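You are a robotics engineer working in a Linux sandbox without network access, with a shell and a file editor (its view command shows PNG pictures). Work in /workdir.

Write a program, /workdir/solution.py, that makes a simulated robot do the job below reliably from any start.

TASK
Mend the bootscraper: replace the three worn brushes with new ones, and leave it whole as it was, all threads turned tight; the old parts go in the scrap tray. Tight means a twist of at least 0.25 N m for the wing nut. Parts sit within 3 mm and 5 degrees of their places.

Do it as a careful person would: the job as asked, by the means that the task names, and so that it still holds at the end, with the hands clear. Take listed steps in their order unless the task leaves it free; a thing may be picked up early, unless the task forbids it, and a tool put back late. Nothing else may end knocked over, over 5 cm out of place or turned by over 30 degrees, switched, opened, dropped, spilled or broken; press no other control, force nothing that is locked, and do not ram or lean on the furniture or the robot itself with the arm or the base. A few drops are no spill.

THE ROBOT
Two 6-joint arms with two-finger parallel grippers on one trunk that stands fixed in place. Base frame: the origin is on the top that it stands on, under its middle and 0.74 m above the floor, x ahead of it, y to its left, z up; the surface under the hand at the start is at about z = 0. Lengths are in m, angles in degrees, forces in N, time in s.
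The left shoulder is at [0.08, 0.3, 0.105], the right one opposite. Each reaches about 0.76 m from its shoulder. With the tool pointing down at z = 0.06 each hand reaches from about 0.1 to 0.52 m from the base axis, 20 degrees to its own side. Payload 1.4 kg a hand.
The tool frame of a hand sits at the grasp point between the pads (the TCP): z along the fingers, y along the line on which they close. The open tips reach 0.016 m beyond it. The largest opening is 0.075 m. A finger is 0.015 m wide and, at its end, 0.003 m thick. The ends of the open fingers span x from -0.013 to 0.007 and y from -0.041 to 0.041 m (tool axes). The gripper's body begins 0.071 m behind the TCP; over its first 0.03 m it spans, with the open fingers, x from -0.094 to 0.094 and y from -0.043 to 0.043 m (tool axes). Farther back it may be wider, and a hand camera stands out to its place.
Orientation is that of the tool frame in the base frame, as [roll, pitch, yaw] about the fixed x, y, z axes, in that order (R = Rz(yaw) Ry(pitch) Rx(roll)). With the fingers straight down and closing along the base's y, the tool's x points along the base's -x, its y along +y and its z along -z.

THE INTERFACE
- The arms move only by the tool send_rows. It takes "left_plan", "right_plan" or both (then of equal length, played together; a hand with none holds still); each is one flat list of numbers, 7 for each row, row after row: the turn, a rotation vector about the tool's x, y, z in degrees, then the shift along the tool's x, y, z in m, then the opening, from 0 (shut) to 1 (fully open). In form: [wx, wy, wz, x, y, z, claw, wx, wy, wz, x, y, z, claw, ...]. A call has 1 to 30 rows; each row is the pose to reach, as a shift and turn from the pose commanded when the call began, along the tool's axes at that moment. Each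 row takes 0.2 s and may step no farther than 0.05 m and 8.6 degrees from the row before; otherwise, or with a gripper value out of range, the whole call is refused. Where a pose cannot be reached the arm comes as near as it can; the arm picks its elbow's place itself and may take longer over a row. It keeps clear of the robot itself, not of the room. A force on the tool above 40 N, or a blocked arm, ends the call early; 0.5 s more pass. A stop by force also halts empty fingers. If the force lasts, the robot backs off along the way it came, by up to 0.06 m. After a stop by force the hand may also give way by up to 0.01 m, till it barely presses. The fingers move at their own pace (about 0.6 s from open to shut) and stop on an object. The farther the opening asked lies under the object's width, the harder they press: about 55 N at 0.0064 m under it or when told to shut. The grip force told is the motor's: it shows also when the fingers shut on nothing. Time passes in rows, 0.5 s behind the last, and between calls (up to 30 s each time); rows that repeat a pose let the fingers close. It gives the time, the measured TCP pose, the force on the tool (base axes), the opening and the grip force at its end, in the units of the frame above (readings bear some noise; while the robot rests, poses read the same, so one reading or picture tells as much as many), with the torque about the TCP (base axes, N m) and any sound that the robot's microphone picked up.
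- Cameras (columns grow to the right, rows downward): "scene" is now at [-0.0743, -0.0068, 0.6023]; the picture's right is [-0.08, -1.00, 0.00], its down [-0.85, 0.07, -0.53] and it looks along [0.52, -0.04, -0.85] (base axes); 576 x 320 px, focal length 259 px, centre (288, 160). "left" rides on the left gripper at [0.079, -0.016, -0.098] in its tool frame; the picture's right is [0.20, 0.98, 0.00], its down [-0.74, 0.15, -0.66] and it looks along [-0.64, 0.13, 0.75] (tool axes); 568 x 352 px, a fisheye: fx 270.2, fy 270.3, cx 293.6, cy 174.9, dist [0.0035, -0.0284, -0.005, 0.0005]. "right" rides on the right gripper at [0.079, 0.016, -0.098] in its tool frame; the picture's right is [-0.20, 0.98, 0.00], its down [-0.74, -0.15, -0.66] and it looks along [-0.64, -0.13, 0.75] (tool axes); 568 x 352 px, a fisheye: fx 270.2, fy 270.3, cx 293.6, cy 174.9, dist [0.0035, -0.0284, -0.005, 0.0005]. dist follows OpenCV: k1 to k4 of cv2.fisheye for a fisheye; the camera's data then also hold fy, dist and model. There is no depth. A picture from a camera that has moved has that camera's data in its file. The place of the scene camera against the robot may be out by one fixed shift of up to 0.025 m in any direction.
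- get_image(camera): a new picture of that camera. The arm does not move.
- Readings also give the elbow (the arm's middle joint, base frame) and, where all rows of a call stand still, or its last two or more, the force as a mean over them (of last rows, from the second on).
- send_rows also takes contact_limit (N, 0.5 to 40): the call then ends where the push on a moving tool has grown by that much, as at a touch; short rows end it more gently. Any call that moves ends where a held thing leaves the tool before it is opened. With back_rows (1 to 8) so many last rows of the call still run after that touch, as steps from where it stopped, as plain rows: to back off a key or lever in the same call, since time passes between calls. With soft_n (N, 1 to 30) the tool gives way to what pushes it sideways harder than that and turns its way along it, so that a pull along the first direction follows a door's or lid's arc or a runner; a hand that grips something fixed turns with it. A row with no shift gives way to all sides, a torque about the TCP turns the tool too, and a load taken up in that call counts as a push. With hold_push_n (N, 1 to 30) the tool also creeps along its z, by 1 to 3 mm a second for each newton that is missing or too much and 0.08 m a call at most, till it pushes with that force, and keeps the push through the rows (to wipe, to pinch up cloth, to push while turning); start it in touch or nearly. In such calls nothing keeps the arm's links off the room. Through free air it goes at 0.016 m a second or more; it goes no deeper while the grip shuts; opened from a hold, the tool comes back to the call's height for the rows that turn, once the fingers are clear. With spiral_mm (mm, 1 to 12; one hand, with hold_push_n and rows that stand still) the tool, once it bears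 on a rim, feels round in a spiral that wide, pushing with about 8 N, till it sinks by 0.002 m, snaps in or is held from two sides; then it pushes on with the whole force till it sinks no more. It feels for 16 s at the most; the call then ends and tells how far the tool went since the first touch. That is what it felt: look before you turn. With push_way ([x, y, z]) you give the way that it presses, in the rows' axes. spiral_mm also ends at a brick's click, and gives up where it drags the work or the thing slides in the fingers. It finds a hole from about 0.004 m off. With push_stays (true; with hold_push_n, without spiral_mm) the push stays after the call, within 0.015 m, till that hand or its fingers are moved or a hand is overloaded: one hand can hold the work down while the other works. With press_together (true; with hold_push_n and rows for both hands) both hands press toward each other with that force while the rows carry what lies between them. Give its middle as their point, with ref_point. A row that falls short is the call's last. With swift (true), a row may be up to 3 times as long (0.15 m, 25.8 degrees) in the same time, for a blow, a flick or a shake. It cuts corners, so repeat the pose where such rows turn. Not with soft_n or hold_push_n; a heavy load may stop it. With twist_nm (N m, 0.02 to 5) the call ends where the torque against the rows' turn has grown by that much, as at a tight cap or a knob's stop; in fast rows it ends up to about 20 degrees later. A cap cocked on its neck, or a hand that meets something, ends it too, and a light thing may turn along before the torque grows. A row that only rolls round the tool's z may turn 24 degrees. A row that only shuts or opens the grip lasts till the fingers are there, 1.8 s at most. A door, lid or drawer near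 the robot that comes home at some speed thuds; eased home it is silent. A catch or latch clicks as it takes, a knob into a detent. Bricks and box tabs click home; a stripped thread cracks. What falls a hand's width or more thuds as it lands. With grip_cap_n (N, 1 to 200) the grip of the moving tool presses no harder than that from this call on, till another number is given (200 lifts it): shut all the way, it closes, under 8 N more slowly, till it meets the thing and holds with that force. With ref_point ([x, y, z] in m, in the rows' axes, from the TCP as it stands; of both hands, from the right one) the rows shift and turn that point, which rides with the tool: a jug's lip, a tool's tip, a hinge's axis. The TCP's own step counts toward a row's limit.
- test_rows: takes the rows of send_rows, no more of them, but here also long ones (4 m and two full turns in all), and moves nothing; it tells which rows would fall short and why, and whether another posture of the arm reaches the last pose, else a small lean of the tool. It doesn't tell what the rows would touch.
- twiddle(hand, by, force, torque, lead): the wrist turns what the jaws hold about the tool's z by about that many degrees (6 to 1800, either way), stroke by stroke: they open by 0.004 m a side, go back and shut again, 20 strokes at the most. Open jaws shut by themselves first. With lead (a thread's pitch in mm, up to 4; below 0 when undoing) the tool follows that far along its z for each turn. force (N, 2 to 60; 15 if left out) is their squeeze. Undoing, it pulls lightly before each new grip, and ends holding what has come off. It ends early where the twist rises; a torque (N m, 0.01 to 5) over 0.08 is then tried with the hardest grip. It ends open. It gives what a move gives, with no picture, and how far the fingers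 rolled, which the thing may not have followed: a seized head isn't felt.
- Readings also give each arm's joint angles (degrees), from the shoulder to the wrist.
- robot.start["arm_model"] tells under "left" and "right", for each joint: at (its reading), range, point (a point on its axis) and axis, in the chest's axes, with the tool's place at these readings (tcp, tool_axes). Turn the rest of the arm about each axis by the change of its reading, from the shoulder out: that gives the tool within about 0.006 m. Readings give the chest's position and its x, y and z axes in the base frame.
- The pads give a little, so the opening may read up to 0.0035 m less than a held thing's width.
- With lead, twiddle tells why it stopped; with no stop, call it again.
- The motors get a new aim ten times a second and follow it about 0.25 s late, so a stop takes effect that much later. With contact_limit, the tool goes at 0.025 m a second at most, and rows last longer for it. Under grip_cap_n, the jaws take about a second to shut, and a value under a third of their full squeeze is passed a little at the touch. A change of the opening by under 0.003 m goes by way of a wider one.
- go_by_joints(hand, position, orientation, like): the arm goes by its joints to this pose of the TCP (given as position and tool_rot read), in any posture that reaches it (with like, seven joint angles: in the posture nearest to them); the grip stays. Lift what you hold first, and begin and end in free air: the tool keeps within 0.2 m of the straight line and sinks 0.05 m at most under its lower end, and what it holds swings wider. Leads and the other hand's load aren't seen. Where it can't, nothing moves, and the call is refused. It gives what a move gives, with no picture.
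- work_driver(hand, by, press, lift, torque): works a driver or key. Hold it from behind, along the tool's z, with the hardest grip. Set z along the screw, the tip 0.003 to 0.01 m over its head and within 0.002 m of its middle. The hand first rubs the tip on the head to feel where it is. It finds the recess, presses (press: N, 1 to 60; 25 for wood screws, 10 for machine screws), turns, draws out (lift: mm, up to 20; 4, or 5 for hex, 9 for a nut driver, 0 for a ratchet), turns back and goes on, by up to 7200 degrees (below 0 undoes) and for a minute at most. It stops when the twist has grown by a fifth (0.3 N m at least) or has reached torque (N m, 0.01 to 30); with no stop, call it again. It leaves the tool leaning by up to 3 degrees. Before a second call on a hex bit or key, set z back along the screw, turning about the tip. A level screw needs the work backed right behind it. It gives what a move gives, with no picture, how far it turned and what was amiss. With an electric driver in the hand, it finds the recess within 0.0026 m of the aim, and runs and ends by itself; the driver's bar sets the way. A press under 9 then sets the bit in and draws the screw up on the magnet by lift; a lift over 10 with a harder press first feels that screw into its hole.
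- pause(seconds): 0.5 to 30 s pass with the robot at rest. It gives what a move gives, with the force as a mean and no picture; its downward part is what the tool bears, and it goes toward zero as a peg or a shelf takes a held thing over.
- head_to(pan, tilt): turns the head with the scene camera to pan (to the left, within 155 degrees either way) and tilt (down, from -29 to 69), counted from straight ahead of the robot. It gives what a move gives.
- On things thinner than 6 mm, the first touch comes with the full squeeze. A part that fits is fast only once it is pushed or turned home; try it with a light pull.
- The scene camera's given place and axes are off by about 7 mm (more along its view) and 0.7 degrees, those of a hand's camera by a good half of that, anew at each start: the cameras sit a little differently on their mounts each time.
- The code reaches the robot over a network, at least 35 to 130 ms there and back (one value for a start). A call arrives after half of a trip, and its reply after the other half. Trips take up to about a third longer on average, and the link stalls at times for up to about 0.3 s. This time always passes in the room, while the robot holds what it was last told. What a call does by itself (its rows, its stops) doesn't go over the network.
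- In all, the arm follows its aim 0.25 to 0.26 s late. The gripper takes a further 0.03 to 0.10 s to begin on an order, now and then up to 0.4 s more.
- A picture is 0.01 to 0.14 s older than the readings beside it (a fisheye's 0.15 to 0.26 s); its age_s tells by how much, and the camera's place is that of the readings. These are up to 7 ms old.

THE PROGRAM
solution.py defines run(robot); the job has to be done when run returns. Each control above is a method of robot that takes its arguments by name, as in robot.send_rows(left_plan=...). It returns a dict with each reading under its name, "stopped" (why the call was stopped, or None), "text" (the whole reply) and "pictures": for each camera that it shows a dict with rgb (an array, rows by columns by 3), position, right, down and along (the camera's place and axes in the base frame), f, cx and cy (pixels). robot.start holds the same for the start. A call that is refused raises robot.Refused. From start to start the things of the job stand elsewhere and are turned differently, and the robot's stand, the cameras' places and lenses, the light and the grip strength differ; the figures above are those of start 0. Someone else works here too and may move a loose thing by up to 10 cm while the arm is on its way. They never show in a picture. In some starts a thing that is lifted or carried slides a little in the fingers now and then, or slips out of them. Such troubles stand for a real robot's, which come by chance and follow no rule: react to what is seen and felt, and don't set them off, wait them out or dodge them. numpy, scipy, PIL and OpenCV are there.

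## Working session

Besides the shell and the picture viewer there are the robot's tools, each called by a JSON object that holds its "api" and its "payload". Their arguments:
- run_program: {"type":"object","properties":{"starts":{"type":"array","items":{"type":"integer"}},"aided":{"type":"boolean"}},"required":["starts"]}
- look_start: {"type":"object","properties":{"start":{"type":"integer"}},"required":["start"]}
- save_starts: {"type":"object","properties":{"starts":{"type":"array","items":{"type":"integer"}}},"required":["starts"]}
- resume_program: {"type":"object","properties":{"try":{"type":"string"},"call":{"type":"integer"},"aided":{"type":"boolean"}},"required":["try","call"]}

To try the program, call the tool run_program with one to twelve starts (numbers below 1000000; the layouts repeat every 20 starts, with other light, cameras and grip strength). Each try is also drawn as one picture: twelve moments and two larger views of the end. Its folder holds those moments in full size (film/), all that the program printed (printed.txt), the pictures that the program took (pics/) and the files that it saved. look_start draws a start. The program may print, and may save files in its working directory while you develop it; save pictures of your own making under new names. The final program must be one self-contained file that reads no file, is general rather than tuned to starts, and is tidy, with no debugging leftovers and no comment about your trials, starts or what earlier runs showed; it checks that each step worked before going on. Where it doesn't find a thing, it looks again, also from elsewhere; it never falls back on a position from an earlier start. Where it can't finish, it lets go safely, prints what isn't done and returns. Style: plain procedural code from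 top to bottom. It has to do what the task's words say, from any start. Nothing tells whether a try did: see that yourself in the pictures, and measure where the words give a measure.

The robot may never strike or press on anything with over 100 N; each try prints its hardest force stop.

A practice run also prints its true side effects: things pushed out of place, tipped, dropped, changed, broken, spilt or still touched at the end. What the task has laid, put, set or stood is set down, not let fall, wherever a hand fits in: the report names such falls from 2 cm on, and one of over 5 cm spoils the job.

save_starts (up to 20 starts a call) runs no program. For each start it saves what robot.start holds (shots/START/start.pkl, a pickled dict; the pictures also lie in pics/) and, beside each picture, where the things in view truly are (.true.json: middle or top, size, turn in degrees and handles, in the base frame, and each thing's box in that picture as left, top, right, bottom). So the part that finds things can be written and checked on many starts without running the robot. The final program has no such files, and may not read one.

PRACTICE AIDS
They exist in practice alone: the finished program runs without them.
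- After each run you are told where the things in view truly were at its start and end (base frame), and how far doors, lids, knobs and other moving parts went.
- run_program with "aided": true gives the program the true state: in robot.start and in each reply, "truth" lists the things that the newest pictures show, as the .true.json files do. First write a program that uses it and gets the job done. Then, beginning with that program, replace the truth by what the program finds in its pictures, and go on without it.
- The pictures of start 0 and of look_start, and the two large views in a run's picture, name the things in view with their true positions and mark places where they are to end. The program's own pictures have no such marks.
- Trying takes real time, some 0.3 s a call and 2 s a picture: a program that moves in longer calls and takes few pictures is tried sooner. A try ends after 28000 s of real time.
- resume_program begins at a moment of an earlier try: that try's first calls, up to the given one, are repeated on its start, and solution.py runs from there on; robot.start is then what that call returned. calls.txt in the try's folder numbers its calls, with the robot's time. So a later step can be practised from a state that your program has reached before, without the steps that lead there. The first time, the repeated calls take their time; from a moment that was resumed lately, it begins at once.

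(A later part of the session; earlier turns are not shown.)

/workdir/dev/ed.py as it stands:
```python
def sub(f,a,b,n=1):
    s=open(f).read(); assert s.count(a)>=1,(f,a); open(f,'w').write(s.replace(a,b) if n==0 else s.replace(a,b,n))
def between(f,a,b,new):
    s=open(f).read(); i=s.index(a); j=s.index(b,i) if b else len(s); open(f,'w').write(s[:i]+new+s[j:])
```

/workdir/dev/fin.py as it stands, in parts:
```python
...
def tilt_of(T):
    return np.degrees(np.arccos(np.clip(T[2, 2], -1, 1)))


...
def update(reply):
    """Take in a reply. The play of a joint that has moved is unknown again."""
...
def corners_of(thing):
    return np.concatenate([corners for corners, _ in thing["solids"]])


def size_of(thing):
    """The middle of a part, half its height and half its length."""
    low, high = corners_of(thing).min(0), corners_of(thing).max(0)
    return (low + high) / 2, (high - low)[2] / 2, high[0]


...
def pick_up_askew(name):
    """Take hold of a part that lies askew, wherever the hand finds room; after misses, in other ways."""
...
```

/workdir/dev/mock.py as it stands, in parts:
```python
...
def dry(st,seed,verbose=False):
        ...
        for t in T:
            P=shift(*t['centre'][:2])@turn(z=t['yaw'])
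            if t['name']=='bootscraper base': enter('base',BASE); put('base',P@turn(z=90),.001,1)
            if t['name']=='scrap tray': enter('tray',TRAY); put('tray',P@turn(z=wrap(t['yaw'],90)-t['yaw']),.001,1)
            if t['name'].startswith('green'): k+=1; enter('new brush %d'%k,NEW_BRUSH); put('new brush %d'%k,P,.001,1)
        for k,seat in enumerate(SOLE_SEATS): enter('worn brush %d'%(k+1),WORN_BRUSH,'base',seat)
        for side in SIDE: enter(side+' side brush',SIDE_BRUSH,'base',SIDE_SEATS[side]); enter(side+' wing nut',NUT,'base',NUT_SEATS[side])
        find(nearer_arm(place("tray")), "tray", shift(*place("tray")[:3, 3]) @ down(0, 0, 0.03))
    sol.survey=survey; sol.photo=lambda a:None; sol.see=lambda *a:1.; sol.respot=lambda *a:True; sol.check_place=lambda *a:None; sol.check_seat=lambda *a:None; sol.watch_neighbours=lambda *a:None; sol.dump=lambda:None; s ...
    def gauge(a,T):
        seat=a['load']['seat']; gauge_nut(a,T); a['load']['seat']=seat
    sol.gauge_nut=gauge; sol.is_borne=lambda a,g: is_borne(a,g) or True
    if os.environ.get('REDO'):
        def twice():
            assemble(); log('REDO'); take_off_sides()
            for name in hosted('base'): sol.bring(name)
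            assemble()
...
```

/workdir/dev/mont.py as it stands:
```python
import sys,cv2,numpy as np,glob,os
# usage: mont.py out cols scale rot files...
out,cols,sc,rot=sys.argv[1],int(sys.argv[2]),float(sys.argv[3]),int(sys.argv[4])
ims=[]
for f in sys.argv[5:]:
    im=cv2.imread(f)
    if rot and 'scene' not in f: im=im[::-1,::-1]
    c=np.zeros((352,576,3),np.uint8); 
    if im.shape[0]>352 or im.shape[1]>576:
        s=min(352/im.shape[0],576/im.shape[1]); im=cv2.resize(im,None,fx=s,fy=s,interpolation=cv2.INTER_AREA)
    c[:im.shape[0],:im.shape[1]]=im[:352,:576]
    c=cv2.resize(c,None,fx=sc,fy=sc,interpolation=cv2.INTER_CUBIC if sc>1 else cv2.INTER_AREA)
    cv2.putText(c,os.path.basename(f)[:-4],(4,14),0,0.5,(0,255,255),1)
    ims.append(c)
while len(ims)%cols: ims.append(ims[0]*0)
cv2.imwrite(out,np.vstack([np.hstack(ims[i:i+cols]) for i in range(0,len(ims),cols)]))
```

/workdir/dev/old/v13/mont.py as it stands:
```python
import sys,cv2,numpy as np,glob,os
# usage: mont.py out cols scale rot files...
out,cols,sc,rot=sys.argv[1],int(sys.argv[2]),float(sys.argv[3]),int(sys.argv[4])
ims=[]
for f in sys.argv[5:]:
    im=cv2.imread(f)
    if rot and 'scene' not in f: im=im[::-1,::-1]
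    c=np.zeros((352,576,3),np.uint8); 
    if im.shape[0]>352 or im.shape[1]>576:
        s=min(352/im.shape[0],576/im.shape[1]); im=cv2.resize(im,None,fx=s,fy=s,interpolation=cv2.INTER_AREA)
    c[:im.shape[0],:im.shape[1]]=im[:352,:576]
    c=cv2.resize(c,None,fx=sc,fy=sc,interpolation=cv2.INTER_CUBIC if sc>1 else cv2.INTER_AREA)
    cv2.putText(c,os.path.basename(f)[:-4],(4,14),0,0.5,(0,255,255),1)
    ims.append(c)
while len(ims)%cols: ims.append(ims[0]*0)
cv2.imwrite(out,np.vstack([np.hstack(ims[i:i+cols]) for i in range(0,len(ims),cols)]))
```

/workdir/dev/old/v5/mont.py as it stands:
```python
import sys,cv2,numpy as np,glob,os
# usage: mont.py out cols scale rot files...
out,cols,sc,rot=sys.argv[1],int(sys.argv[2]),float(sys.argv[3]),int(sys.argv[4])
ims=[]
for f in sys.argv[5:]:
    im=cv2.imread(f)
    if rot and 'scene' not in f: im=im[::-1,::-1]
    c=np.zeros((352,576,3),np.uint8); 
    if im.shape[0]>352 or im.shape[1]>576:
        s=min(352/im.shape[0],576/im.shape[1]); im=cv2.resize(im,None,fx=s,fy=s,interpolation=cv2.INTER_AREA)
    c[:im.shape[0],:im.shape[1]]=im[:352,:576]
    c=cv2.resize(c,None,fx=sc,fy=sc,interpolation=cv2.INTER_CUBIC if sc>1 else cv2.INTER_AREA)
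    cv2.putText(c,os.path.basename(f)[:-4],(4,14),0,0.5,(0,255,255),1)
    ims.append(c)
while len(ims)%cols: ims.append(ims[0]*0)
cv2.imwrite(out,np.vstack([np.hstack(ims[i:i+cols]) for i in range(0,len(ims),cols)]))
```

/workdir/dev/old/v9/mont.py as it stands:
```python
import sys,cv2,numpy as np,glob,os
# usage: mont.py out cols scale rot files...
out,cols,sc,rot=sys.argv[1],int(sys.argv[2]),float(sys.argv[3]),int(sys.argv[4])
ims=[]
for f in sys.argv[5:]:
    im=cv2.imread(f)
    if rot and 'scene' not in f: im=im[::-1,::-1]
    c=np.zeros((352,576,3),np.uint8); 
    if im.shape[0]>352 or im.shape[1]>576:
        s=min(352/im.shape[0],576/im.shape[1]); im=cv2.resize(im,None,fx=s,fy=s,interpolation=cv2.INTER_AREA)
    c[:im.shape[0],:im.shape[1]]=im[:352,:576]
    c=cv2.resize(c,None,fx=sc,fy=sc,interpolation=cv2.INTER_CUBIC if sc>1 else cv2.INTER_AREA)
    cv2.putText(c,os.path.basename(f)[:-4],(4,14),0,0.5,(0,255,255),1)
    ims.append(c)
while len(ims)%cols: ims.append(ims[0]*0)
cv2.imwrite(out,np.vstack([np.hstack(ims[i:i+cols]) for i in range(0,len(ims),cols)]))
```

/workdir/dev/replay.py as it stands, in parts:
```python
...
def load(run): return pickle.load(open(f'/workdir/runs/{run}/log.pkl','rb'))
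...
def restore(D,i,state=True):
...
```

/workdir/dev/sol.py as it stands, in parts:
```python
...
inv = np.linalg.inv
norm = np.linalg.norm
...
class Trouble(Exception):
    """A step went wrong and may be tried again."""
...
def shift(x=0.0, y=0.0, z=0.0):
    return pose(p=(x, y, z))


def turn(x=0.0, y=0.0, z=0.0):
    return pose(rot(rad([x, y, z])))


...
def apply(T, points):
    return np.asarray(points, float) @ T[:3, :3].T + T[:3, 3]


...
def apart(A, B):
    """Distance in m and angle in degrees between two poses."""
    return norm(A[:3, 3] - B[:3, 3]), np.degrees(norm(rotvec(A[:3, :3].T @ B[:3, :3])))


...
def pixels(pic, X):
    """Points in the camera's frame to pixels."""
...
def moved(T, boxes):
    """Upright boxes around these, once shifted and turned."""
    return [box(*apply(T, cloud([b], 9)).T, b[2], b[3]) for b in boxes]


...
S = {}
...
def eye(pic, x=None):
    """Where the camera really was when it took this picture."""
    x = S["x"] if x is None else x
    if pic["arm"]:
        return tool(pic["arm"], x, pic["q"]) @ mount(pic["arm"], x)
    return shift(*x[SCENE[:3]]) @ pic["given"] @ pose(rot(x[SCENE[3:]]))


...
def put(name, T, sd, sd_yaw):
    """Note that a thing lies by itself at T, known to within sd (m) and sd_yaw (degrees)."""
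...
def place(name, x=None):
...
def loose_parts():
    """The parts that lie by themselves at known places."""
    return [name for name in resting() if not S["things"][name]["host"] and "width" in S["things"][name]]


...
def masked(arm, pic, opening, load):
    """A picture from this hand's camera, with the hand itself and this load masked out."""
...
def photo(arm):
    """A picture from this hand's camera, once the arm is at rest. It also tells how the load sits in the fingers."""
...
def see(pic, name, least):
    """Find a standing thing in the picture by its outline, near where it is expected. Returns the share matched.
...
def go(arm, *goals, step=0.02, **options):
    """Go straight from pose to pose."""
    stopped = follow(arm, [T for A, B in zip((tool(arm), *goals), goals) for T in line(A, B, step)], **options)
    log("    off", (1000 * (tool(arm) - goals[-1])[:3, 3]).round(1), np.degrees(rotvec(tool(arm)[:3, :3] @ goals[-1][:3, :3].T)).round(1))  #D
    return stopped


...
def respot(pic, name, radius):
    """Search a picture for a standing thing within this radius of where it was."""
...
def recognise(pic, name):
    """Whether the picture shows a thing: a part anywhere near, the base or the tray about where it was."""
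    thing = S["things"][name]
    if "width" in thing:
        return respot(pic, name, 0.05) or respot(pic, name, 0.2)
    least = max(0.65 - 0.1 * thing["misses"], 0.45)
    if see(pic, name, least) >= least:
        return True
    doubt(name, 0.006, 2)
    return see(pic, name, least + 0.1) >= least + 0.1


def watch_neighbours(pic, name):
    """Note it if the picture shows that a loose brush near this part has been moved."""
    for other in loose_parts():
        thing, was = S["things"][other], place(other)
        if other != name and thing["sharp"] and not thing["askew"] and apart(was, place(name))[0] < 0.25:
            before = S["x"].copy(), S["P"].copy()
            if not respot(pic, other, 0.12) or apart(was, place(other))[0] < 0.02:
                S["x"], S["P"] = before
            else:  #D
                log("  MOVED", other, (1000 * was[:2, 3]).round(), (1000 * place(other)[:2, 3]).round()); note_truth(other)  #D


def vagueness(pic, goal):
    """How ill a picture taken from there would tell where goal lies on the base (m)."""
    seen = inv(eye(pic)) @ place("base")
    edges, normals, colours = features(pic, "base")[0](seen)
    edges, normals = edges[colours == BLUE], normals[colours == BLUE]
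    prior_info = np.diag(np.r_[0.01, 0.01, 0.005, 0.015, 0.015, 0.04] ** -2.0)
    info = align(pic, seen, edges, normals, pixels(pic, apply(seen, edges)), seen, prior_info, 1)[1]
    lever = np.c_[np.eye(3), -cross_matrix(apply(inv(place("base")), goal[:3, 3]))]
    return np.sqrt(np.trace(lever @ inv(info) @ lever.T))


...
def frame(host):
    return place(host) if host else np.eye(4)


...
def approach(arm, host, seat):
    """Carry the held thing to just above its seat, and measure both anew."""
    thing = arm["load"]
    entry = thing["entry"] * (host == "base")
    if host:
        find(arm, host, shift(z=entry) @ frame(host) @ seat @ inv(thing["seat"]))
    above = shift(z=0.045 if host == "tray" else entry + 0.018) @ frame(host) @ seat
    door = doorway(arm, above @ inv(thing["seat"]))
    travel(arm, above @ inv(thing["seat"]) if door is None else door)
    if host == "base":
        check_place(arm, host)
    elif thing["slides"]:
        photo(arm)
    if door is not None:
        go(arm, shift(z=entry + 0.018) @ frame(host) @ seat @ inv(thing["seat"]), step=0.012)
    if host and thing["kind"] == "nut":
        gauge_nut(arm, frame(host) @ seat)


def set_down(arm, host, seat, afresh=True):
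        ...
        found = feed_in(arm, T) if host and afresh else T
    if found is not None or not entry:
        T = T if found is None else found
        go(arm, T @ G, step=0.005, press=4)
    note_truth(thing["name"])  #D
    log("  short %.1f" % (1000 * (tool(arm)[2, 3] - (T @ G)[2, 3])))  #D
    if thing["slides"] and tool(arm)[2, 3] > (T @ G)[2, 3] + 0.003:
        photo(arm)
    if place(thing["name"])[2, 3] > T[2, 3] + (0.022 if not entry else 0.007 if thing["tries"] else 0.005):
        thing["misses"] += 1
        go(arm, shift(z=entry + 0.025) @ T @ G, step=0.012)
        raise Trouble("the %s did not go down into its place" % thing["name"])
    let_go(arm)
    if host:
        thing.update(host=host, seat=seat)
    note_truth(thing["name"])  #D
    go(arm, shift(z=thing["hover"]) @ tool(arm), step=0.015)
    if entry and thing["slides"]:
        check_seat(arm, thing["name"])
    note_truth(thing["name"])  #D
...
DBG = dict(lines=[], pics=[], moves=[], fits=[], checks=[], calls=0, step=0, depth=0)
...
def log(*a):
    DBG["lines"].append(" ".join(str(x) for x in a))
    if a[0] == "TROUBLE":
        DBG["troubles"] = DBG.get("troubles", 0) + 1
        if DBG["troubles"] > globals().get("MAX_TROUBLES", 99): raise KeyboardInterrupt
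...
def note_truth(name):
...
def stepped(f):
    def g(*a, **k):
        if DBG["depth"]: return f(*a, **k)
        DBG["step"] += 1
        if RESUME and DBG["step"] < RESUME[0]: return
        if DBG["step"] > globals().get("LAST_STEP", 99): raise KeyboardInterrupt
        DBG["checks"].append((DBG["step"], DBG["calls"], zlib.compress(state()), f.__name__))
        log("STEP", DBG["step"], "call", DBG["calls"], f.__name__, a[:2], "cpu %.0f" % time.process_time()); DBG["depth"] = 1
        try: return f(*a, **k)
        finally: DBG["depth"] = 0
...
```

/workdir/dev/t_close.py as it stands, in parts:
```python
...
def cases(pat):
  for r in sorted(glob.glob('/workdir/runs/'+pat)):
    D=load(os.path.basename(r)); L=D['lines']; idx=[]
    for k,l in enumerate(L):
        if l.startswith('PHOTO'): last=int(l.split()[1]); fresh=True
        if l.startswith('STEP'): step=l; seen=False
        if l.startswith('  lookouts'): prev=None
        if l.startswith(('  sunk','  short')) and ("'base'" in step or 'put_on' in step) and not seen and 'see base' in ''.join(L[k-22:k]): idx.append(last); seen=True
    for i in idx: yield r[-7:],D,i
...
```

```bash
cd /workdir/runs/026_start182/pics; python3 ../../../dev/mont.py /workdir/pics/m1.png 3 0.9 1 237_left.png 240_left.png 246_left.png 250_left.png 253_left.png 567_left.png 571_left.png 579_left.png 609_left.png; ls -la /workdir/pics/m1.png
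```

```text
-rw-r--r-- 1 agent agent 2107626 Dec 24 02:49 /workdir/pics/m1.png
```

View /workdir/pics/m1.png

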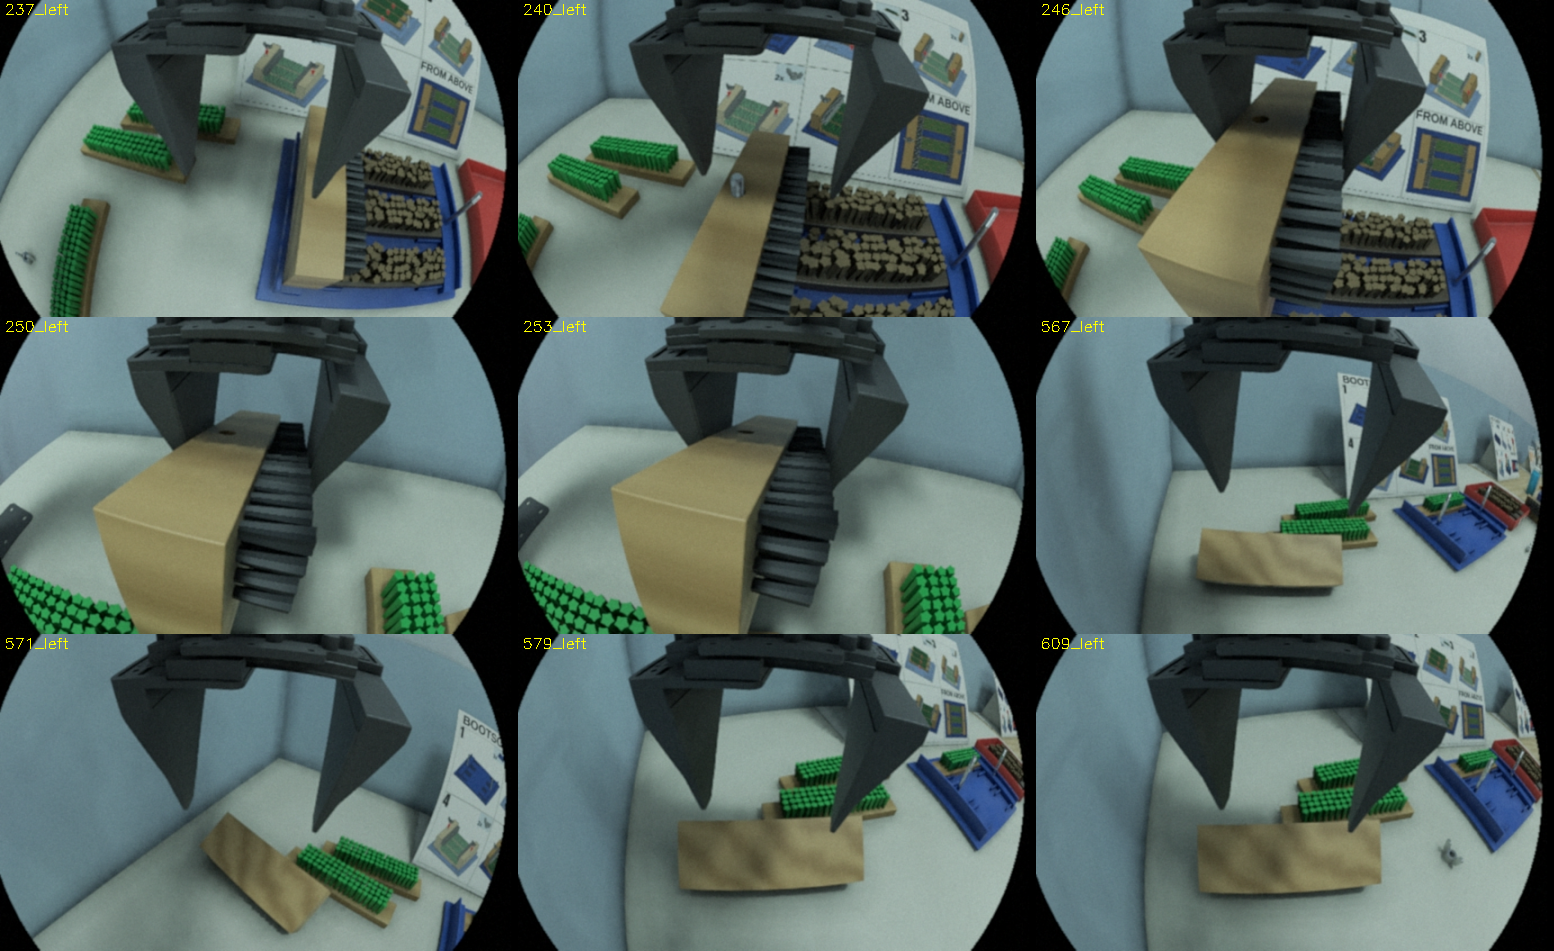

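```bash
cd /workdir/dev; cat replay.py; grep -n "^def spot(" -A48 b_vision.py; ls -d ../runs/02[1245]* | wc -l; nproc; free -g | head -2
```

```text
import sys,pickle,cv2,numpy as np,time,zlib
import sol
from sol import *
def load(run): return pickle.load(open(f'/workdir/runs/{run}/log.pkl','rb'))
def modernise():
    for n,t in S['things'].items():
        for k,K in dict(nut=NUT,worn=WORN_BRUSH,new=NEW_BRUSH,side=SIDE_BRUSH,base=BASE,tray=TRAY).items():
            if k in n: t.update(K)
    for a in S['arms'].values(): a.setdefault('snags',[])
    if 'left' in S.get('ends',()): S['ends']={s:dict(arm=None,given=shift(z=.6),ray=np.array([0,S['ends'][n],-.6])) for n,s in SIDE.items()}
def check(run,k):
    D=load(run); S.update(pickle.loads(zlib.decompress([c for c in D['checks'] if c[0]==k][0][2]))); modernise(); return D
def restore(D,i,state=True):
    e=D['pics'][i]; pic=classify(dict(e['pic'],rgb=cv2.imdecode(e['png'],1)))
    pic['hidden']=np.unpackbits(e['hidden'])[:pic['hidden'].size].reshape(pic['hidden'].shape)>0
    if state: S.update(pickle.loads(zlib.decompress(e['S'])))
    for n,t in S['things'].items():
        for k,K in dict(nut=NUT,worn=WORN_BRUSH,new=NEW_BRUSH,side=SIDE_BRUSH,base=BASE,tray=TRAY).items():
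            if k in n: t.update(K)
        t.setdefault("askew",False); t.setdefault("tight",False); t.setdefault("alarms",0)
    modernise()
    pic['arm']=S['arms'][e['arm']] if e['arm'] else None
    return pic
import json,glob
class R: pass
def shot(s):
    R.start=pickle.load(open(f'/workdir/shots/{s}/start.pkl','rb')); sol._begin(R); T={}
    for f in glob.glob(f'/workdir/shots/{s}/pics/*.true.json'):
        for t in json.load(open(f))['things']:
            if 'centre' in t: T[(t['name'],tuple(t['centre']))]=t
    return list(T.values())
np.set_printoptions(precision=3,linewidth=200,suppress=True)
261:def spot(pics, marks, period, centre, radius, z, least):
262-    """Where things with these coloured boxes stand at height z: (score, pose), best first."""
263-    cell, band = 0.003 + radius / 400, 0.012
264-    size = max(norm(np.maximum(-low, high)[:2]) for low, high, _, _ in marks) + band
265-    xs, ys = centre[0] + ticks(radius + size, cell), centre[1] + ticks(radius + size, cell)
266-    maps = []
267-    for low, high, colour, _ in marks:
268-        colour = np.max([np.minimum(*(overhead(pic, pic["maps"][colour], xs, ys, z + end[2]) for end in (low, high)))
269-                         for pic in pics], 0)
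270-        bare = np.min([overhead(pic, pic["maps"][TABLE], xs, ys, z + high[2], 9) for pic in pics], 0)
271-        maps.append((colour, colour + np.where(bare < 2, -0.5 * bare, 0.2).astype(np.float32)))
272-    x, y = np.meshgrid(ticks(size, cell), ticks(size, cell))
273-    best, yaws = np.zeros((len(ys), len(xs))), np.zeros((len(ys), len(xs)))
274-    for yaw in range(-period // 2, period // 2, 4):
275-        local, score, total = apply(turn(z=-yaw), np.stack([x, y, 0 * x], -1))[..., :2], 0, 0
276-        for (low, high, _, _), (around, inside) in zip(marks, maps):
277-            outside = np.maximum(low[:2] - local, local - high[:2]).max(-1)
278-            kernel = np.clip(-outside / cell, -1, 1) * (np.abs(outside) < band)
279-            score = score + sweep(inside, kernel.clip(0, 1)) + sweep(around, kernel.clip(-1, 0))
280-            total += kernel.clip(0, 1).sum()
281-        yaws[score / total > best] = yaw
282-        best = np.maximum(best, score / total)
283-    x, y = np.meshgrid(xs, ys)
284-    best[np.hypot(x - centre[0], y - centre[1]) > radius] = 0
285-    found = []
286-    while best.max() > least:
287-        i = np.unravel_index(best.argmax(), best.shape)
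288-        found.append((best[i], shift(x[i], y[i], z) @ turn(z=yaws[i])))
289-        local = apply(inv(found[-1][1]), np.stack([x, y, 0 * x], -1))
290-        best[(np.abs(local[..., 0]) < size + 0.03) & (np.abs(local[..., 1]) < 0.035)] = 0
291-    return found
292-
293-
294-HUB_TOP = 0.012
295-
296-
297-def spot_nut(pic, centre, radius, z, least):
298-    """Where upright wing nuts stand, best first: a dark bore in a bright ring, and wing tips that mirror the sky."""
299-    cell = 0.0005
300-    xs, ys = centre[0] + ticks(radius + 0.02, cell), centre[1] + ticks(radius + 0.02, cell)
301-    logs = np.log(pic["img"] + 6)
302-    light = overhead(pic, logs[..., 2], xs, ys, z + HUB_TOP)
303-    x, y = np.meshgrid(ticks(0.008, cell), ticks(0.008, cell))
304-    r, angle = np.hypot(x, y), np.degrees(np.arctan2(y, x))
305-    areas = [r < 0.004] + [(np.abs(r - 0.006) < 0.001) & (np.abs(wrap(angle - a)) < 30) for a in range(0, 360, 45)]
306-    bore, *ring = (sweep(light, area / area.sum()) for area in areas)
307-    score = ((np.min(ring, 0) + np.mean(ring, 0)) / 2 - bore) * (sweep(1.0 * (light == 0), r < 0.008) < 0.5)
308-    x, y = np.meshgrid(xs, ys)
309-    score[np.hypot(x - centre[0], y - centre[1]) > radius] = 0
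32
2
               total        used        free      shared  buff/cache   available
Mem:               3           0           3           0           0           3
```

```bash
cd /workdir/dev; cp ../solution.py /tmp/fin_keep.py; cat a_geom.py b_vision.py c_parts.py c_arm.py d_track.py e_move.py f_find.py f_search.py g_handle.py h_job.py x5.py z_debug.py > sol.py
cat > t_watch.py <<'EOF'
from replay import *
import os
def terr(D,i,name):
    tr=[t for k in (i,i+1) if k<len(D['pics']) for t in (D['pics'][k]['truth'] or [])][:]
    key='green' if name.startswith('new') else 'black'
    ts=[t for t in (D['pics'][i]['truth'] or []) if t['name'].startswith(key)]
    c=apply(place(name),(0,0,.019) if key=='green' else (0,-.016,.032))
    return min([norm((c-t['centre'])[:2]) for t in ts],default=9)
for run in sys.argv[1:]:
    D=load(run); n=0; t0=time.time(); L=D['lines']
    for i,e in enumerate(D['pics']):
        if not e['arm']: continue
        pic=restore(D,i)
        if 'base' not in S['things']: continue
        arm=pic['arm']; pic=masked(arm,pic,arm['gap'],arm['load'])
        k=L.index('PHOTO %d %s'%(i,e['arm']))
        nxt=[l for l in L[k+1:k+8] if l.startswith(('  see','PHOTO'))][:1]
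        base=nxt==['  see base']
        if not (base or arm['load']): continue
        if base: see(pic,'base',.65)
        for o in loose_parts():
            th,was=S['things'][o],place(o)
            if th['sharp'] and not th['askew']:
                before=S['x'].copy(),S['P'].copy(); e0=terr(D,i,o); n+=1
                ok=respot(pic,o,.12); d=apart(was,place(o))[0]
                if ok and d>.02:
                    e1=terr(D,i,o); s1=see(pic,o,2); far=norm((place(o)-eye(pic))[:2,3])
                    S['x'],S['P']=before[0].copy(),before[1].copy(); s0=see(pic,o,2)
                    print(run,i,o,'load' if arm['load'] else 'empty','moved %.0f err %.0f -> %.0f  share old %.2f new %.2f far %.2f'%(1000*d,1000*e0,1000*e1,s0,s1,far),flush=True)
                elif .03<e0<.12: print(run,i,o,'   missed err %.0f far %.2f'%(1000*e0,norm((was-eye(pic))[:2,3])),ok,flush=True)
                S['x'],S['P']=before
    print(run,'checks',n,'cpu %.0f'%(time.time()-t0),flush=True)
EOF
R=$(ls -d ../runs/02[45]* | xargs -n1 basename); A=$(echo $R | cut -d' ' -f1-4); B=$(echo $R | cut -d' ' -f5-8)
(OMP_NUM_THREADS=1 timeout 500 python3 t_watch.py $A > /tmp/a.txt 2>&1 & OMP_NUM_THREADS=1 timeout 500 python3 t_watch.py $B > /tmp/b.txt 2>&1; wait); cat /tmp/a.txt /tmp/b.txt | cut -c1-150 | head -120
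```

```text
024_start133 13 new brush 2 empty moved 27 err 6 -> 27  share old 0.61 new 0.68 far 0.54
024_start133 17 new brush 2 empty moved 45 err 5 -> 43  share old 0.39 new 0.72 far 0.43
024_start133 18 new brush 2 empty moved 97 err 5 -> 101  share old 0.97 new 0.57 far 0.42
024_start133 19 new brush 2 empty moved 93 err 5 -> 97  share old 0.97 new 0.57 far 0.42
024_start133 20 new brush 2 empty moved 93 err 5 -> 97  share old 0.98 new 0.59 far 0.42
024_start133 21 new brush 2 empty moved 93 err 5 -> 97  share old 0.98 new 0.55 far 0.42
024_start133 24 new brush 2 load moved 26 err 2 -> 25  share old 1.00 new 0.73 far 0.43
024_start133 checks 152 cpu 51
024_start135 21 new brush 1 empty moved 102 err 3 -> 101  share old 1.00 new 0.57 far 0.42
024_start135 51 left side brush load moved 120 err 3 -> 116  share old 0.70 new 0.87 far 0.73
024_start135 checks 149 cpu 49
024_start152 6 new brush 2 empty moved 20 err 8 -> 21  share old 1.00 new 0.95 far 0.51
024_start152 12 new brush 2 empty moved 43 err 8 -> 41  share old 1.00 new 0.67 far 0.48
024_start152 13 new brush 2 empty moved 27 err 8 -> 25  share old 0.96 new 0.91 far 0.45
024_start152 checks 145 cpu 49
024_start158 6 new brush 3 empty moved 111 err 4 -> 111  share old 0.97 new 0.61 far 0.69
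024_start158 33 new brush 1 empty moved 24 err 5 -> 24  share old 1.00 new 0.58 far 0.40
024_start158 checks 145 cpu 51
025_start134 27 new brush 2 empty moved 88 err 2 -> 86  share old 0.97 new 0.58 far 0.47
025_start134 48 left side brush load moved 29 err 5 -> 33  share old 0.00 new 0.96 far 0.46
025_start134 checks 145 cpu 47
025_start139 6 new brush 1 empty moved 39 err 8 -> 38  share old 0.98 new 0.87 far 0.65
025_start139 26 right side brush    missed err 60 far 0.37 False
025_start139 27 new brush 3 empty moved 37 err 3 -> 38  share old 0.97 new 0.91 far 0.41
025_start139 27 right side brush    missed err 60 far 0.37 False
025_start139 28 right side brush    missed err 60 far 0.14 False
025_start139 29 right side brush    missed err 60 far 0.39 False
025_start139 30 right side brush    missed err 60 far 0.40 False
025_start139 31 right side brush    missed err 60 far 0.19 False
025_start139 32 right side brush    missed err 60 far 0.46 False
025_start139 33 right side brush    missed err 60 far 0.43 False
025_start139 34 right side brush    missed err 60 far 0.25 False
025_start139 37 right side brush    missed err 60 far 0.63 False
025_start139 40 right side brush    missed err 60 far 0.40 False
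025_start139 41 right side brush    missed err 60 far 0.43 False
025_start139 42 right side brush    missed err 60 far 0.43 False
025_start139 45 right side brush    missed err 60 far 0.57 False
025_start139 46 right side brush    missed err 60 far 0.60 False
025_start139 47 right side brush    missed err 60 far 0.62 False
025_start139 50 right side brush    missed err 60 far 0.71 False
025_start139 51 right side brush    missed err 60 far 0.63 False
025_start139 52 right side brush    missed err 60 far 0.63 False
025_start139 55 right side brush    missed err 60 far 0.67 False
025_start139 56 right side brush    missed err 60 far 0.54 False
025_start139 57 right side brush    missed err 60 far 0.53 False
025_start139 checks 149 cpu 48
025_start143 6 new brush 2 empty moved 68 err 5 -> 66  share old 0.99 new 0.77 far 0.58
025_start143 15 new brush 2 load moved 26 err 6 -> 20  share old 1.00 new 0.98 far 0.29
025_start143 15 new brush 3 load moved 20 err 21 -> 3  share old 0.42 new 0.96 far 0.11
025_start143 41 new brush 2 empty moved 42 err 5 -> 38  share old 0.98 new 0.85 far 0.44
025_start143 checks 149 cpu 50
025_start157 30 new brush 2 empty moved 24 err 2 -> 24  share old 1.00 new 0.65 far 0.40
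025_start157 33 new brush 2 empty moved 21 err 2 -> 21  share old 1.00 new 0.71 far 0.43
025_start157 checks 149 cpu 52
```

```bash
cd /workdir/dev; mkdir -p old/v14; cp [a-h]_*.py old/v14/; cat > e1.py <<'EOF'
from ed import *
between('f_find.py','def watch_neighbours','def vagueness','''def watch_brushes(pic, but=None):
    """Note it if the picture clearly shows that a loose brush nearby has been moved. Returns whether one has."""
    any_moved = False
    for name in loose_parts():
        thing, was = S["things"][name], place(name)
        if name != but and thing["sharp"] and not thing["askew"] and norm((was - eye(pic))[:2, 3]) < 0.38:
            before, least = (S["x"].copy(), S["P"].copy()), max(see(pic, name, np.inf) + 0.15, 0.75)
            if (least < 1 and respot(pic, name, 0.12) and apart(was, place(name))[0] > 0.02
                    and see(pic, name, np.inf) > least):
                any_moved = True
                log("  MOVED", name, (1000 * was[:2, 3]).round(), (1000 * place(name)[:2, 3]).round()); note_truth(name)  #D
            else:
                S["x"], S["P"] = before
    return any_moved


''')
sub('f_find.py','''    if "width" in thing:
        watch_neighbours(pic, name)
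    else:
        thing["misses"] = 0
''','''    watch_brushes(pic, name)
    if "width" not in thing:
        thing["misses"] = 0
''')
sub('g_handle.py','''    above = shift(z=0.045 if host == "tray" else entry + 0.018) @ frame(host) @ seat
''','''    above = shift(z=entry + 0.018 if entry else 0.045) @ frame(host) @ seat
''')
sub('g_handle.py','''    elif thing["slides"]:
        photo(arm)
    if door''','''    elif not host and watch_brushes(photo(arm)):
        raise Trouble("a brush has been moved near the spot for the %s" % thing["name"])
    if door''')
sub('g_handle.py','''    if place(thing["name"])[2, 3] > T[2, 3] + (0.022 if not entry else 0.007 if thing["tries"] else 0.005):
        thing["misses"] += 1
        go(arm, shift(z=entry + 0.025) @ T @ G, step=0.012)
''','''    leeway = {"base": 0.007 if thing["tries"] else 0.005, "tray": 0.022, None: 0.012 + 0.005 * thing["misses"]}
    if place(thing["name"])[2, 3] > T[2, 3] + leeway[host]:
        thing["misses"] += 1
        if not host:
            arm["snags"].append(T @ G)
        go(arm, shift(z=entry + 0.025 if entry else 0.055) @ T @ G, step=0.012)
''')
sub('mock.py','sol.watch_neighbours=','sol.watch_brushes=')
EOF
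python3 e1.py; cat a_geom.py b_vision.py c_parts.py c_arm.py d_track.py e_move.py f_find.py f_search.py g_handle.py h_job.py x5.py z_debug.py > sol.py
cat > t_watch2.py <<'EOF'
from replay import *
import collections
rng=np.random.default_rng(1); C=collections.Counter()
for run in sys.argv[1:]:
    D=load(run); t0=time.time(); L=D['lines']
    for i,e in enumerate(D['pics']):
        if not e['arm']: continue
        pic=restore(D,i)
        if 'base' not in S['things']: continue
        arm=pic['arm']; pic=masked(arm,pic,arm['gap'],arm['load'])
        k=L.index('PHOTO %d %s'%(i,e['arm']))
        base=[l for l in L[k+1:k+8] if l.startswith(('  see','PHOTO'))][:1]==['  see base']
        if base: see(pic,'base',.65)
        DBG['lines']=[]; DBG['truth']=e['truth']
        if watch_brushes(pic): print(run,i,[l for l in DBG['lines'] if 'MOVED' in l or 'TRUE' in l],flush=True)
        near=[o for o in loose_parts() if S['things'][o]['sharp'] and norm((place(o)-eye(pic))[:2,3])<.3]
        if near and i%2:
            o=near[rng.integers(len(near))]; true=place(o); a=rng.uniform(0,6.3); r=rng.uniform(.04,.1)
            put(o,shift(r*np.cos(a),r*np.sin(a))@true@turn(z=rng.uniform(-15,15)),.002,1)
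            uv=pixels(pic,apply(inv(eye(pic))@true,[(x,0,.03) for x in np.linspace(-.08,.08,9)])).round().astype(int)
            vis=np.mean([0<=u<568 and 0<=v<352 and not pic['hidden'][v,u] for u,v in uv])
            got=watch_brushes(pic); C[(round(vis*3),'ok' if got and apart(true,place(o))[0]<.012 else 'wrong' if got else 'none')]+=1
    print(run,'cpu %.0f'%(time.time()-t0),flush=True)
print(sorted(C.items()))
EOF
R=$(ls -d ../runs/02[45]* | xargs -n1 basename); A=$(echo $R | cut -d' ' -f1-4); B=$(echo $R | cut -d' ' -f5-8)
(OMP_NUM_THREADS=1 timeout 500 python3 t_watch2.py $A > /tmp/a.txt 2>&1 & OMP_NUM_THREADS=1 timeout 500 python3 t_watch2.py $B > /tmp/b.txt 2>&1; wait); cat /tmp/a.txt /tmp/b.txt | cut -c1-330 | head -60
```

```text
024_start133 cpu 40
024_start135 cpu 39
024_start152 cpu 42
024_start158 36 ['  MOVED new brush 1 [174. 180.] [199. 226.]', '      TRUE new brush 1 [205. 228.  19.] 34.0 0 est-true [-5.6 -1.6  0. ] -0.3 base [0.335, -0.058] -90.0 est-true [-3.6 -0.5]']
024_start158 37 ['  MOVED new brush 1 [174. 180.] [200. 226.]', '      TRUE new brush 1 [205. 228.  19.] 34.0 0 est-true [-5.5 -1.6  0. ] -0.2 base [0.335, -0.058] -90.0 est-true [-3.7 -0.5]']
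024_start158 cpu 36
[((0, 'none'), 26), ((1, 'none'), 6), ((1, 'ok'), 3), ((2, 'none'), 2), ((2, 'ok'), 6), ((3, 'ok'), 22)]
025_start134 cpu 46
025_start139 58 ['  MOVED right side brush [ 120. -561.] [ 110. -505.]', '      TRUE right side brush [ 125. -490.   32.] -136.0 0 est-true [-3.5 -3.5 -0. ] 89.9']
025_start139 cpu 40
025_start143 15 ['  MOVED new brush 3 [146. 464.] [132. 449.]', '      TRUE new brush 3 [134. 447.  19.] 106.0 0 est-true [-2.1  1.9  0. ] 0.5 base [0.385, 0.192] -90.0 est-true [-0.5  0.8]']
025_start143 cpu 57
025_start157 cpu 40
[((0, 'none'), 37), ((1, 'none'), 3), ((1, 'ok'), 5), ((2, 'none'), 1), ((2, 'ok'), 4), ((2, 'wrong'), 1), ((3, 'ok'), 19)]
```

```bash
cd /workdir/dev; cat > t_hem.py <<'EOF'
from mock import *
import mock
def setup(st,seed):
    def stop(): raise KeyboardInterrupt
    keep=sol.take_off_sides; sol.take_off_sides=stop
    try: dry(st,seed)
    finally: sol.take_off_sides=keep
def trial(yaw,roll,green):
    for n in ('left side brush','right side brush','left wing nut','right wing nut'): S['things'][n].update(lost=True); put(n,shift(0,-2),.001,1)
    th=S['things']['left side brush']; mid=size_of(th)[0]
    T=turn(z=yaw)@turn(x=roll); T=shift(z=-apply(T,corners_of(th))[:,2].min())@T; c=apply(T,mid); T=shift(.381-c[0],.424-c[1])@T
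    put('left side brush',T,.002,2); th.update(lost=False,askew=True,misses=1)
    put('new brush 2',shift(*green)@turn(z=-99),.002,2); put('new brush 3',shift(.5,.3)@turn(z=-90),.002,2); put('new brush 1',shift(.2,-.1),.002,2)
    for a in S['arms'].values(): a['load']=None
    DBG['lines']=[]
    def close(arm,name,G,*a): print('  grip at',(1000*G[:3,3]).round()); raise KeyboardInterrupt
    sol.close_on=close; sol.bring=lambda n:print('  hemmed, move',n)
    t0=time.time()
    try: sol.pick_up_askew('left side brush')
    except (KeyboardInterrupt,Trouble,Missing) as e: print(yaw,roll,apply(T,mid),repr(e),[l for l in DBG['lines'] if l.startswith('GRIP')],'%.0fs'%(time.time()-t0))
setup(2,int(sys.argv[1]))
for green in (.425,.324),(.44,.324),(.44,.1):
    print('green',green)
    for yaw,roll in (76,55),(-104,-55): trial(yaw,roll,green)
EOF
OMP_NUM_THREADS=1 python3 t_hem.py 0 2>&1 | cut -c1-250
```

```text
start 2 t 16 cpu 1 leaf 158 elbow 62 q2 66 lack [-0.0, -0.0, -0.0] close [] |   []
green (0.425, 0.324)
  grip at [-1. 12. 32.]
76 55 [0.381 0.424 0.028] KeyboardInterrupt() ['GRIP askew left side brush left tool tilt 35 on part 90 opening 75 rise 0 0'] 1s
  grip at [  1. -44.  43.]
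-104 -55 [0.381 0.424 0.041] KeyboardInterrupt() ['GRIP askew left side brush left tool tilt 35 on part 90 opening 62 rise 0 0'] 1s
green (0.44, 0.324)
  grip at [-1. 12. 32.]
76 55 [0.381 0.424 0.028] KeyboardInterrupt() ['GRIP askew left side brush left tool tilt 35 on part 90 opening 75 rise 0 0'] 0s
  grip at [  1. -44.  43.]
-104 -55 [0.381 0.424 0.041] KeyboardInterrupt() ['GRIP askew left side brush left tool tilt 35 on part 90 opening 62 rise 0 0'] 1s
green (0.44, 0.1)
  grip at [-1. 12. 32.]
76 55 [0.381 0.424 0.028] KeyboardInterrupt() ['GRIP askew left side brush left tool tilt 35 on part 90 opening 75 rise 0 0'] 1s
  grip at [  1. -44.  43.]
-104 -55 [0.381 0.424 0.041] KeyboardInterrupt() ['GRIP askew left side brush left tool tilt 35 on part 90 opening 62 rise 0 0'] 1s
```

```bash
cd /workdir/runs/026_start182/pics; python3 ../../../dev/mont.py /workdir/pics/m1.png 3 0.9 1 583_left.png 587_left.png 592_left.png 613_left.png 617_left.png 633_left.png 945_left.png 949_left.png 953_left.png; for f in 941 945 949; do python3 -c "
import json;d=json.load(open('${f}_left.json'));print(d['position'],d['along'],d['down'])"; done
```

```text
[0.2596, 0.4714, 0.2384] [0.6945, -0.196, -0.6923] [0.6594, -0.2118, 0.7214]
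[0.2688, 0.3638, 0.2332] [0.6242, 0.399, -0.6718] [0.5643, 0.3645, 0.7408]
[0.3543, 0.3012, 0.2329] [0.1094, 0.7331, -0.6713] [0.0621, 0.669, 0.7406]
```

View /workdir/pics/m1.png

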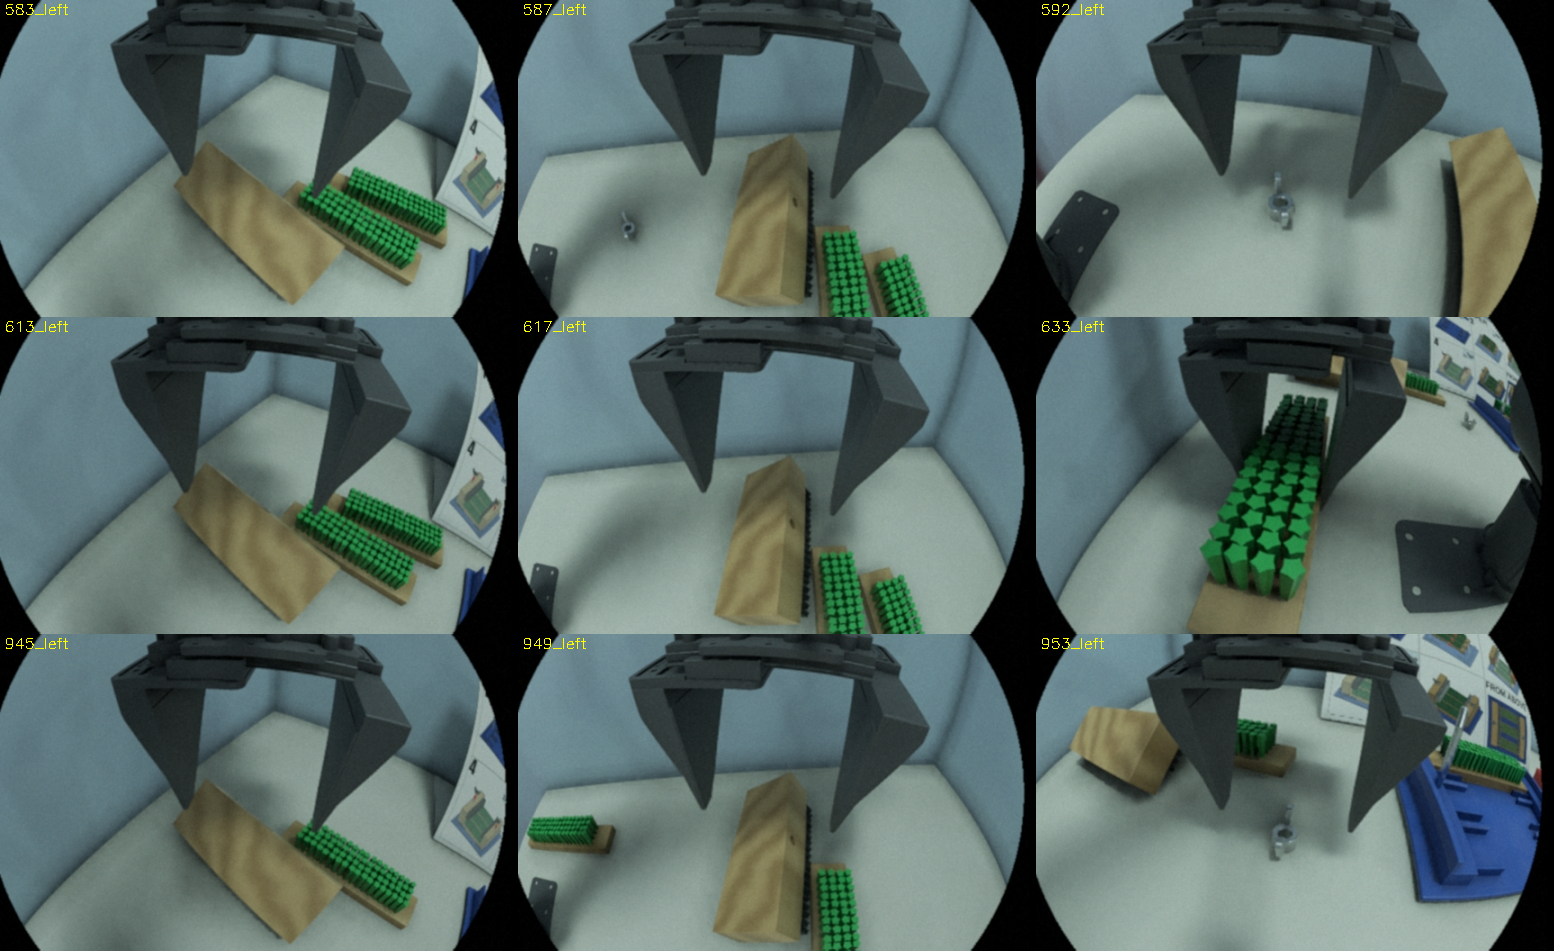

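```bash
cd /workdir/dev; cat > t_hem.py <<'EOF'
from mock import *
import mock
def setup(st,seed):
    def stop(): raise KeyboardInterrupt
    keep=sol.take_off_sides; sol.take_off_sides=stop
    try: dry(st,seed)
    finally: sol.take_off_sides=keep
def trial(yaw,roll,green,dz):
    for n in ('left side brush','right side brush','left wing nut','right wing nut'): S['things'][n].update(lost=True); put(n,shift(0,-2),.001,1)
    th=S['things']['left side brush']; mid=size_of(th)[0]
    T=turn(z=yaw)@turn(x=roll); T=shift(z=dz-apply(T,corners_of(th))[:,2].min())@T; c=apply(T,mid); T=shift(.381-c[0],.424-c[1])@T
    put('left side brush',T,.002,2); th.update(lost=False,askew=True,misses=1)
    put('new brush 2',shift(*green)@turn(z=-99),.002,2); put('new brush 3',shift(.5,.3)@turn(z=-90),.002,2); put('new brush 1',shift(.2,-.1),.002,2)
    for a in S['arms'].values(): a['load']=None
    DBG['lines']=[]; res=[]
    def close(arm,name,G,*a): res.append('x%.0f t%.0f'%(1000*G[0,3],180-tilt_of(place(name)@G))); raise KeyboardInterrupt
    sol.close_on=close; sol.bring=lambda n:res.append('HEM'); sol.travel=lambda *a:None
    try: sol.pick_up_askew('left side brush')
    except (KeyboardInterrupt,Trouble,Missing) as e: return (res or ['MISS'])[0]
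tr=sol.travel
for seed in map(int,sys.argv[1:]):
    sol.travel=tr; setup(2,seed)
    for green in (.425,.324),(.42,.34):
        for dz in 0,-.004: print(seed,green,dz,[trial(76,roll,green,dz) for roll in (35,45,55,65,80)],flush=True)
EOF
(OMP_NUM_THREADS=1 python3 t_hem.py 0 1 > /tmp/a.txt 2>&1 & OMP_NUM_THREADS=1 python3 t_hem.py 2 3 > /tmp/b.txt 2>&1; wait); cat /tmp/a.txt /tmp/b.txt | grep -v ^start | cut -c1-200
```

```text
0 (0.425, 0.324) 0 ['x-1 t55', 'x-1 t45', 'x-1 t35', 'x-1 t25', 'x-1 t10']
0 (0.425, 0.324) -0.004 ['x-1 t55', 'x-1 t45', 'x-1 t35', 'x-1 t25', 'x-1 t10']
0 (0.42, 0.34) 0 ['x-1 t55', 'x-1 t45', 'x-1 t35', 'x-1 t25', 'x-1 t10']
0 (0.42, 0.34) -0.004 ['x-1 t55', 'x-1 t45', 'x-1 t35', 'x-1 t25', 'x-1 t10']
1 (0.425, 0.324) 0 ['x-1 t55', 'x-1 t45', 'x-1 t35', 'x-1 t25', 'x-1 t10']
1 (0.425, 0.324) -0.004 ['x-1 t55', 'x-1 t45', 'x-1 t35', 'x-1 t25', 'x-1 t10']
1 (0.42, 0.34) 0 ['x-1 t55', 'x-1 t45', 'x-1 t35', 'x-1 t25', 'x-1 t10']
1 (0.42, 0.34) -0.004 ['x-1 t55', 'x-1 t45', 'x-1 t35', 'x-1 t25', 'x-1 t10']
2 (0.425, 0.324) 0 ['x-1 t55', 'x-1 t45', 'x-1 t35', 'x-1 t25', 'x-1 t10']
2 (0.425, 0.324) -0.004 ['x-1 t55', 'x-1 t45', 'x-1 t35', 'x-1 t25', 'x-1 t10']
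2 (0.42, 0.34) 0 ['x-1 t55', 'x-1 t45', 'x-1 t35', 'x-1 t25', 'x-1 t10']
2 (0.42, 0.34) -0.004 ['x-1 t55', 'x-1 t45', 'x-1 t35', 'x-1 t25', 'x-1 t10']
3 (0.425, 0.324) 0 ['x-1 t55', 'x-1 t45', 'x-1 t35', 'x-1 t25', 'x-1 t10']
3 (0.425, 0.324) -0.004 ['x-1 t55', 'x-1 t45', 'x-1 t35', 'x-1 t25', 'x-1 t10']
3 (0.42, 0.34) 0 ['x-1 t55', 'x-1 t45', 'x-1 t35', 'x-1 t25', 'x-1 t10']
3 (0.42, 0.34) -0.004 ['x-1 t55', 'x-1 t45', 'x-1 t35', 'x-1 t25', 'x-1 t10']
```

```bash
cd /workdir/runs/026_start182; paste <(grep get_image calls.txt | cut -c1-60) <(ls pics | grep png | grep -v ^000) | sed -n 44,100p | awk '{printf "%s t%s %s d%d | ", $1,$2,$NF,$NF-$1} NR%4==0{print ""}'; sed -n 520,570p calls.txt | cut -c1-120 | paste - - -
```

```text
341 t530.1 386_right.png d45 | 347 t541.1 392_left.png d45 | 355 t553.7 401_left.png d46 | 358 t558.5 404_left.png d46 | 
368 t568.2 414_left.png d46 | 371 t573.2 418_left.png d47 | 381 t583.2 428_left.png d47 | 384 t588.5 431_left.png d47 | 
393 t598.0 440_left.png d47 | 397 t602.0 444_left.png d47 | 401 t606.0 449_left.png d48 | 405 t613.0 453_left.png d48 | 
409 t617.1 457_left.png d48 | 413 t620.9 461_left.png d48 | 425 t640.2 474_left.png d49 | 429 t644.0 478_left.png d49 | 
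433 t647.7 482_left.png d49 | 437 t654.6 486_left.png d49 | 441 t658.5 490_left.png d49 | 445 t662.2 494_left.png d49 | 
457 t679.2 507_left.png d50 | 461 t683.0 511_left.png d50 | 465 t686.8 515_left.png d50 | 470 t698.2 520_left.png d50 | 
474 t702.1 524_left.png d50 | 478 t706.0 529_left.png d51 | 480 t710.4 531_scene.png d51 | 484 t715.1 535_left.png d51 | 
488 t718.9 539_left.png d51 | 492 t722.6 543_left.png d51 | 496 t731.6 547_left.png d51 | 500 t735.5 551_left.png d51 | 
504 t739.3 555_left.png d51 | 515 t760.1 567_left.png d52 | 519 t764.1 571_left.png d52 | 523 t768.0 575_left.png d52 | 
527 t776.5 579_left.png d52 | 531 t780.3 583_left.png d52 | 535 t784.1 587_left.png d52 | 539 t795.2 592_left.png d53 | 
556 t817.9 609_left.png d53 | 560 t821.9 613_left.png d53 | 564 t825.9 617_left.png d53 | 569 t841.1 623_left.png d54 | 
572 t844.8 626_left.png d54 | 579 t854.6 633_left.png d54 | 590 t866.7 644_left.png d54 | 594 t870.6 648_left.png d54 | 
598 t874.4 652_left.png d54 | 602 t886.6 657_left.png d55 | 619 t903.4 674_left.png d55 | 623 t907.4 678_left.png d55 | 
627 t911.3 682_left.png d55 | 631 t923.5 686_left.png d55 | 648 t940.0 704_left.png d56 | 652 t943.8 708_left.png d56 | 
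656 t947.8 712_left.png d56 | 520 764.4 s test_rows	521 766.8 s send_rows	522 767.9 s pause
523 768.0 s get_image	524 771.4 s test_rows	525 775.3 s send_rows
526 776.4 s pause	527 776.5 s get_image	528 776.8 s test_rows
529 779.2 s send_rows	530 780.3 s pause	531 780.3 s get_image
532 780.5 s test_rows	533 783.0 s send_rows	534 784.0 s pause
535 784.1 s get_image	536 791.9 s test_rows	537 794.0 s send_rows
538 795.1 s pause	539 795.2 s get_image	540 797.7 s send_rows
541 798.7 s send_rows	542 800.0 s send_rows	543 801.0 s send_rows
544 801.8 s test_rows	545 806.2 s send_rows	546 807.6 s send_rows
547 808.5 s send_rows	548 810.0 s send_rows	549 811.2 s send_rows
550 812.2 s send_rows	551 813.4 s send_rows	552 814.2 s go_by_joints
553 814.3 s test_rows	554 816.8 s send_rows	555 817.9 s pause
556 817.9 s get_image	557 818.2 s test_rows	558 820.7 s send_rows
559 821.8 s pause	560 821.9 s get_image	561 822.1 s test_rows
562 824.7 s send_rows	563 825.8 s pause	564 825.9 s get_image
565 833.6 s test_rows	566 833.7 s test_rows	567 839.9 s send_rows
568 841.0 s pause	569 841.1 s get_image	570 843.6 s send_rows
```

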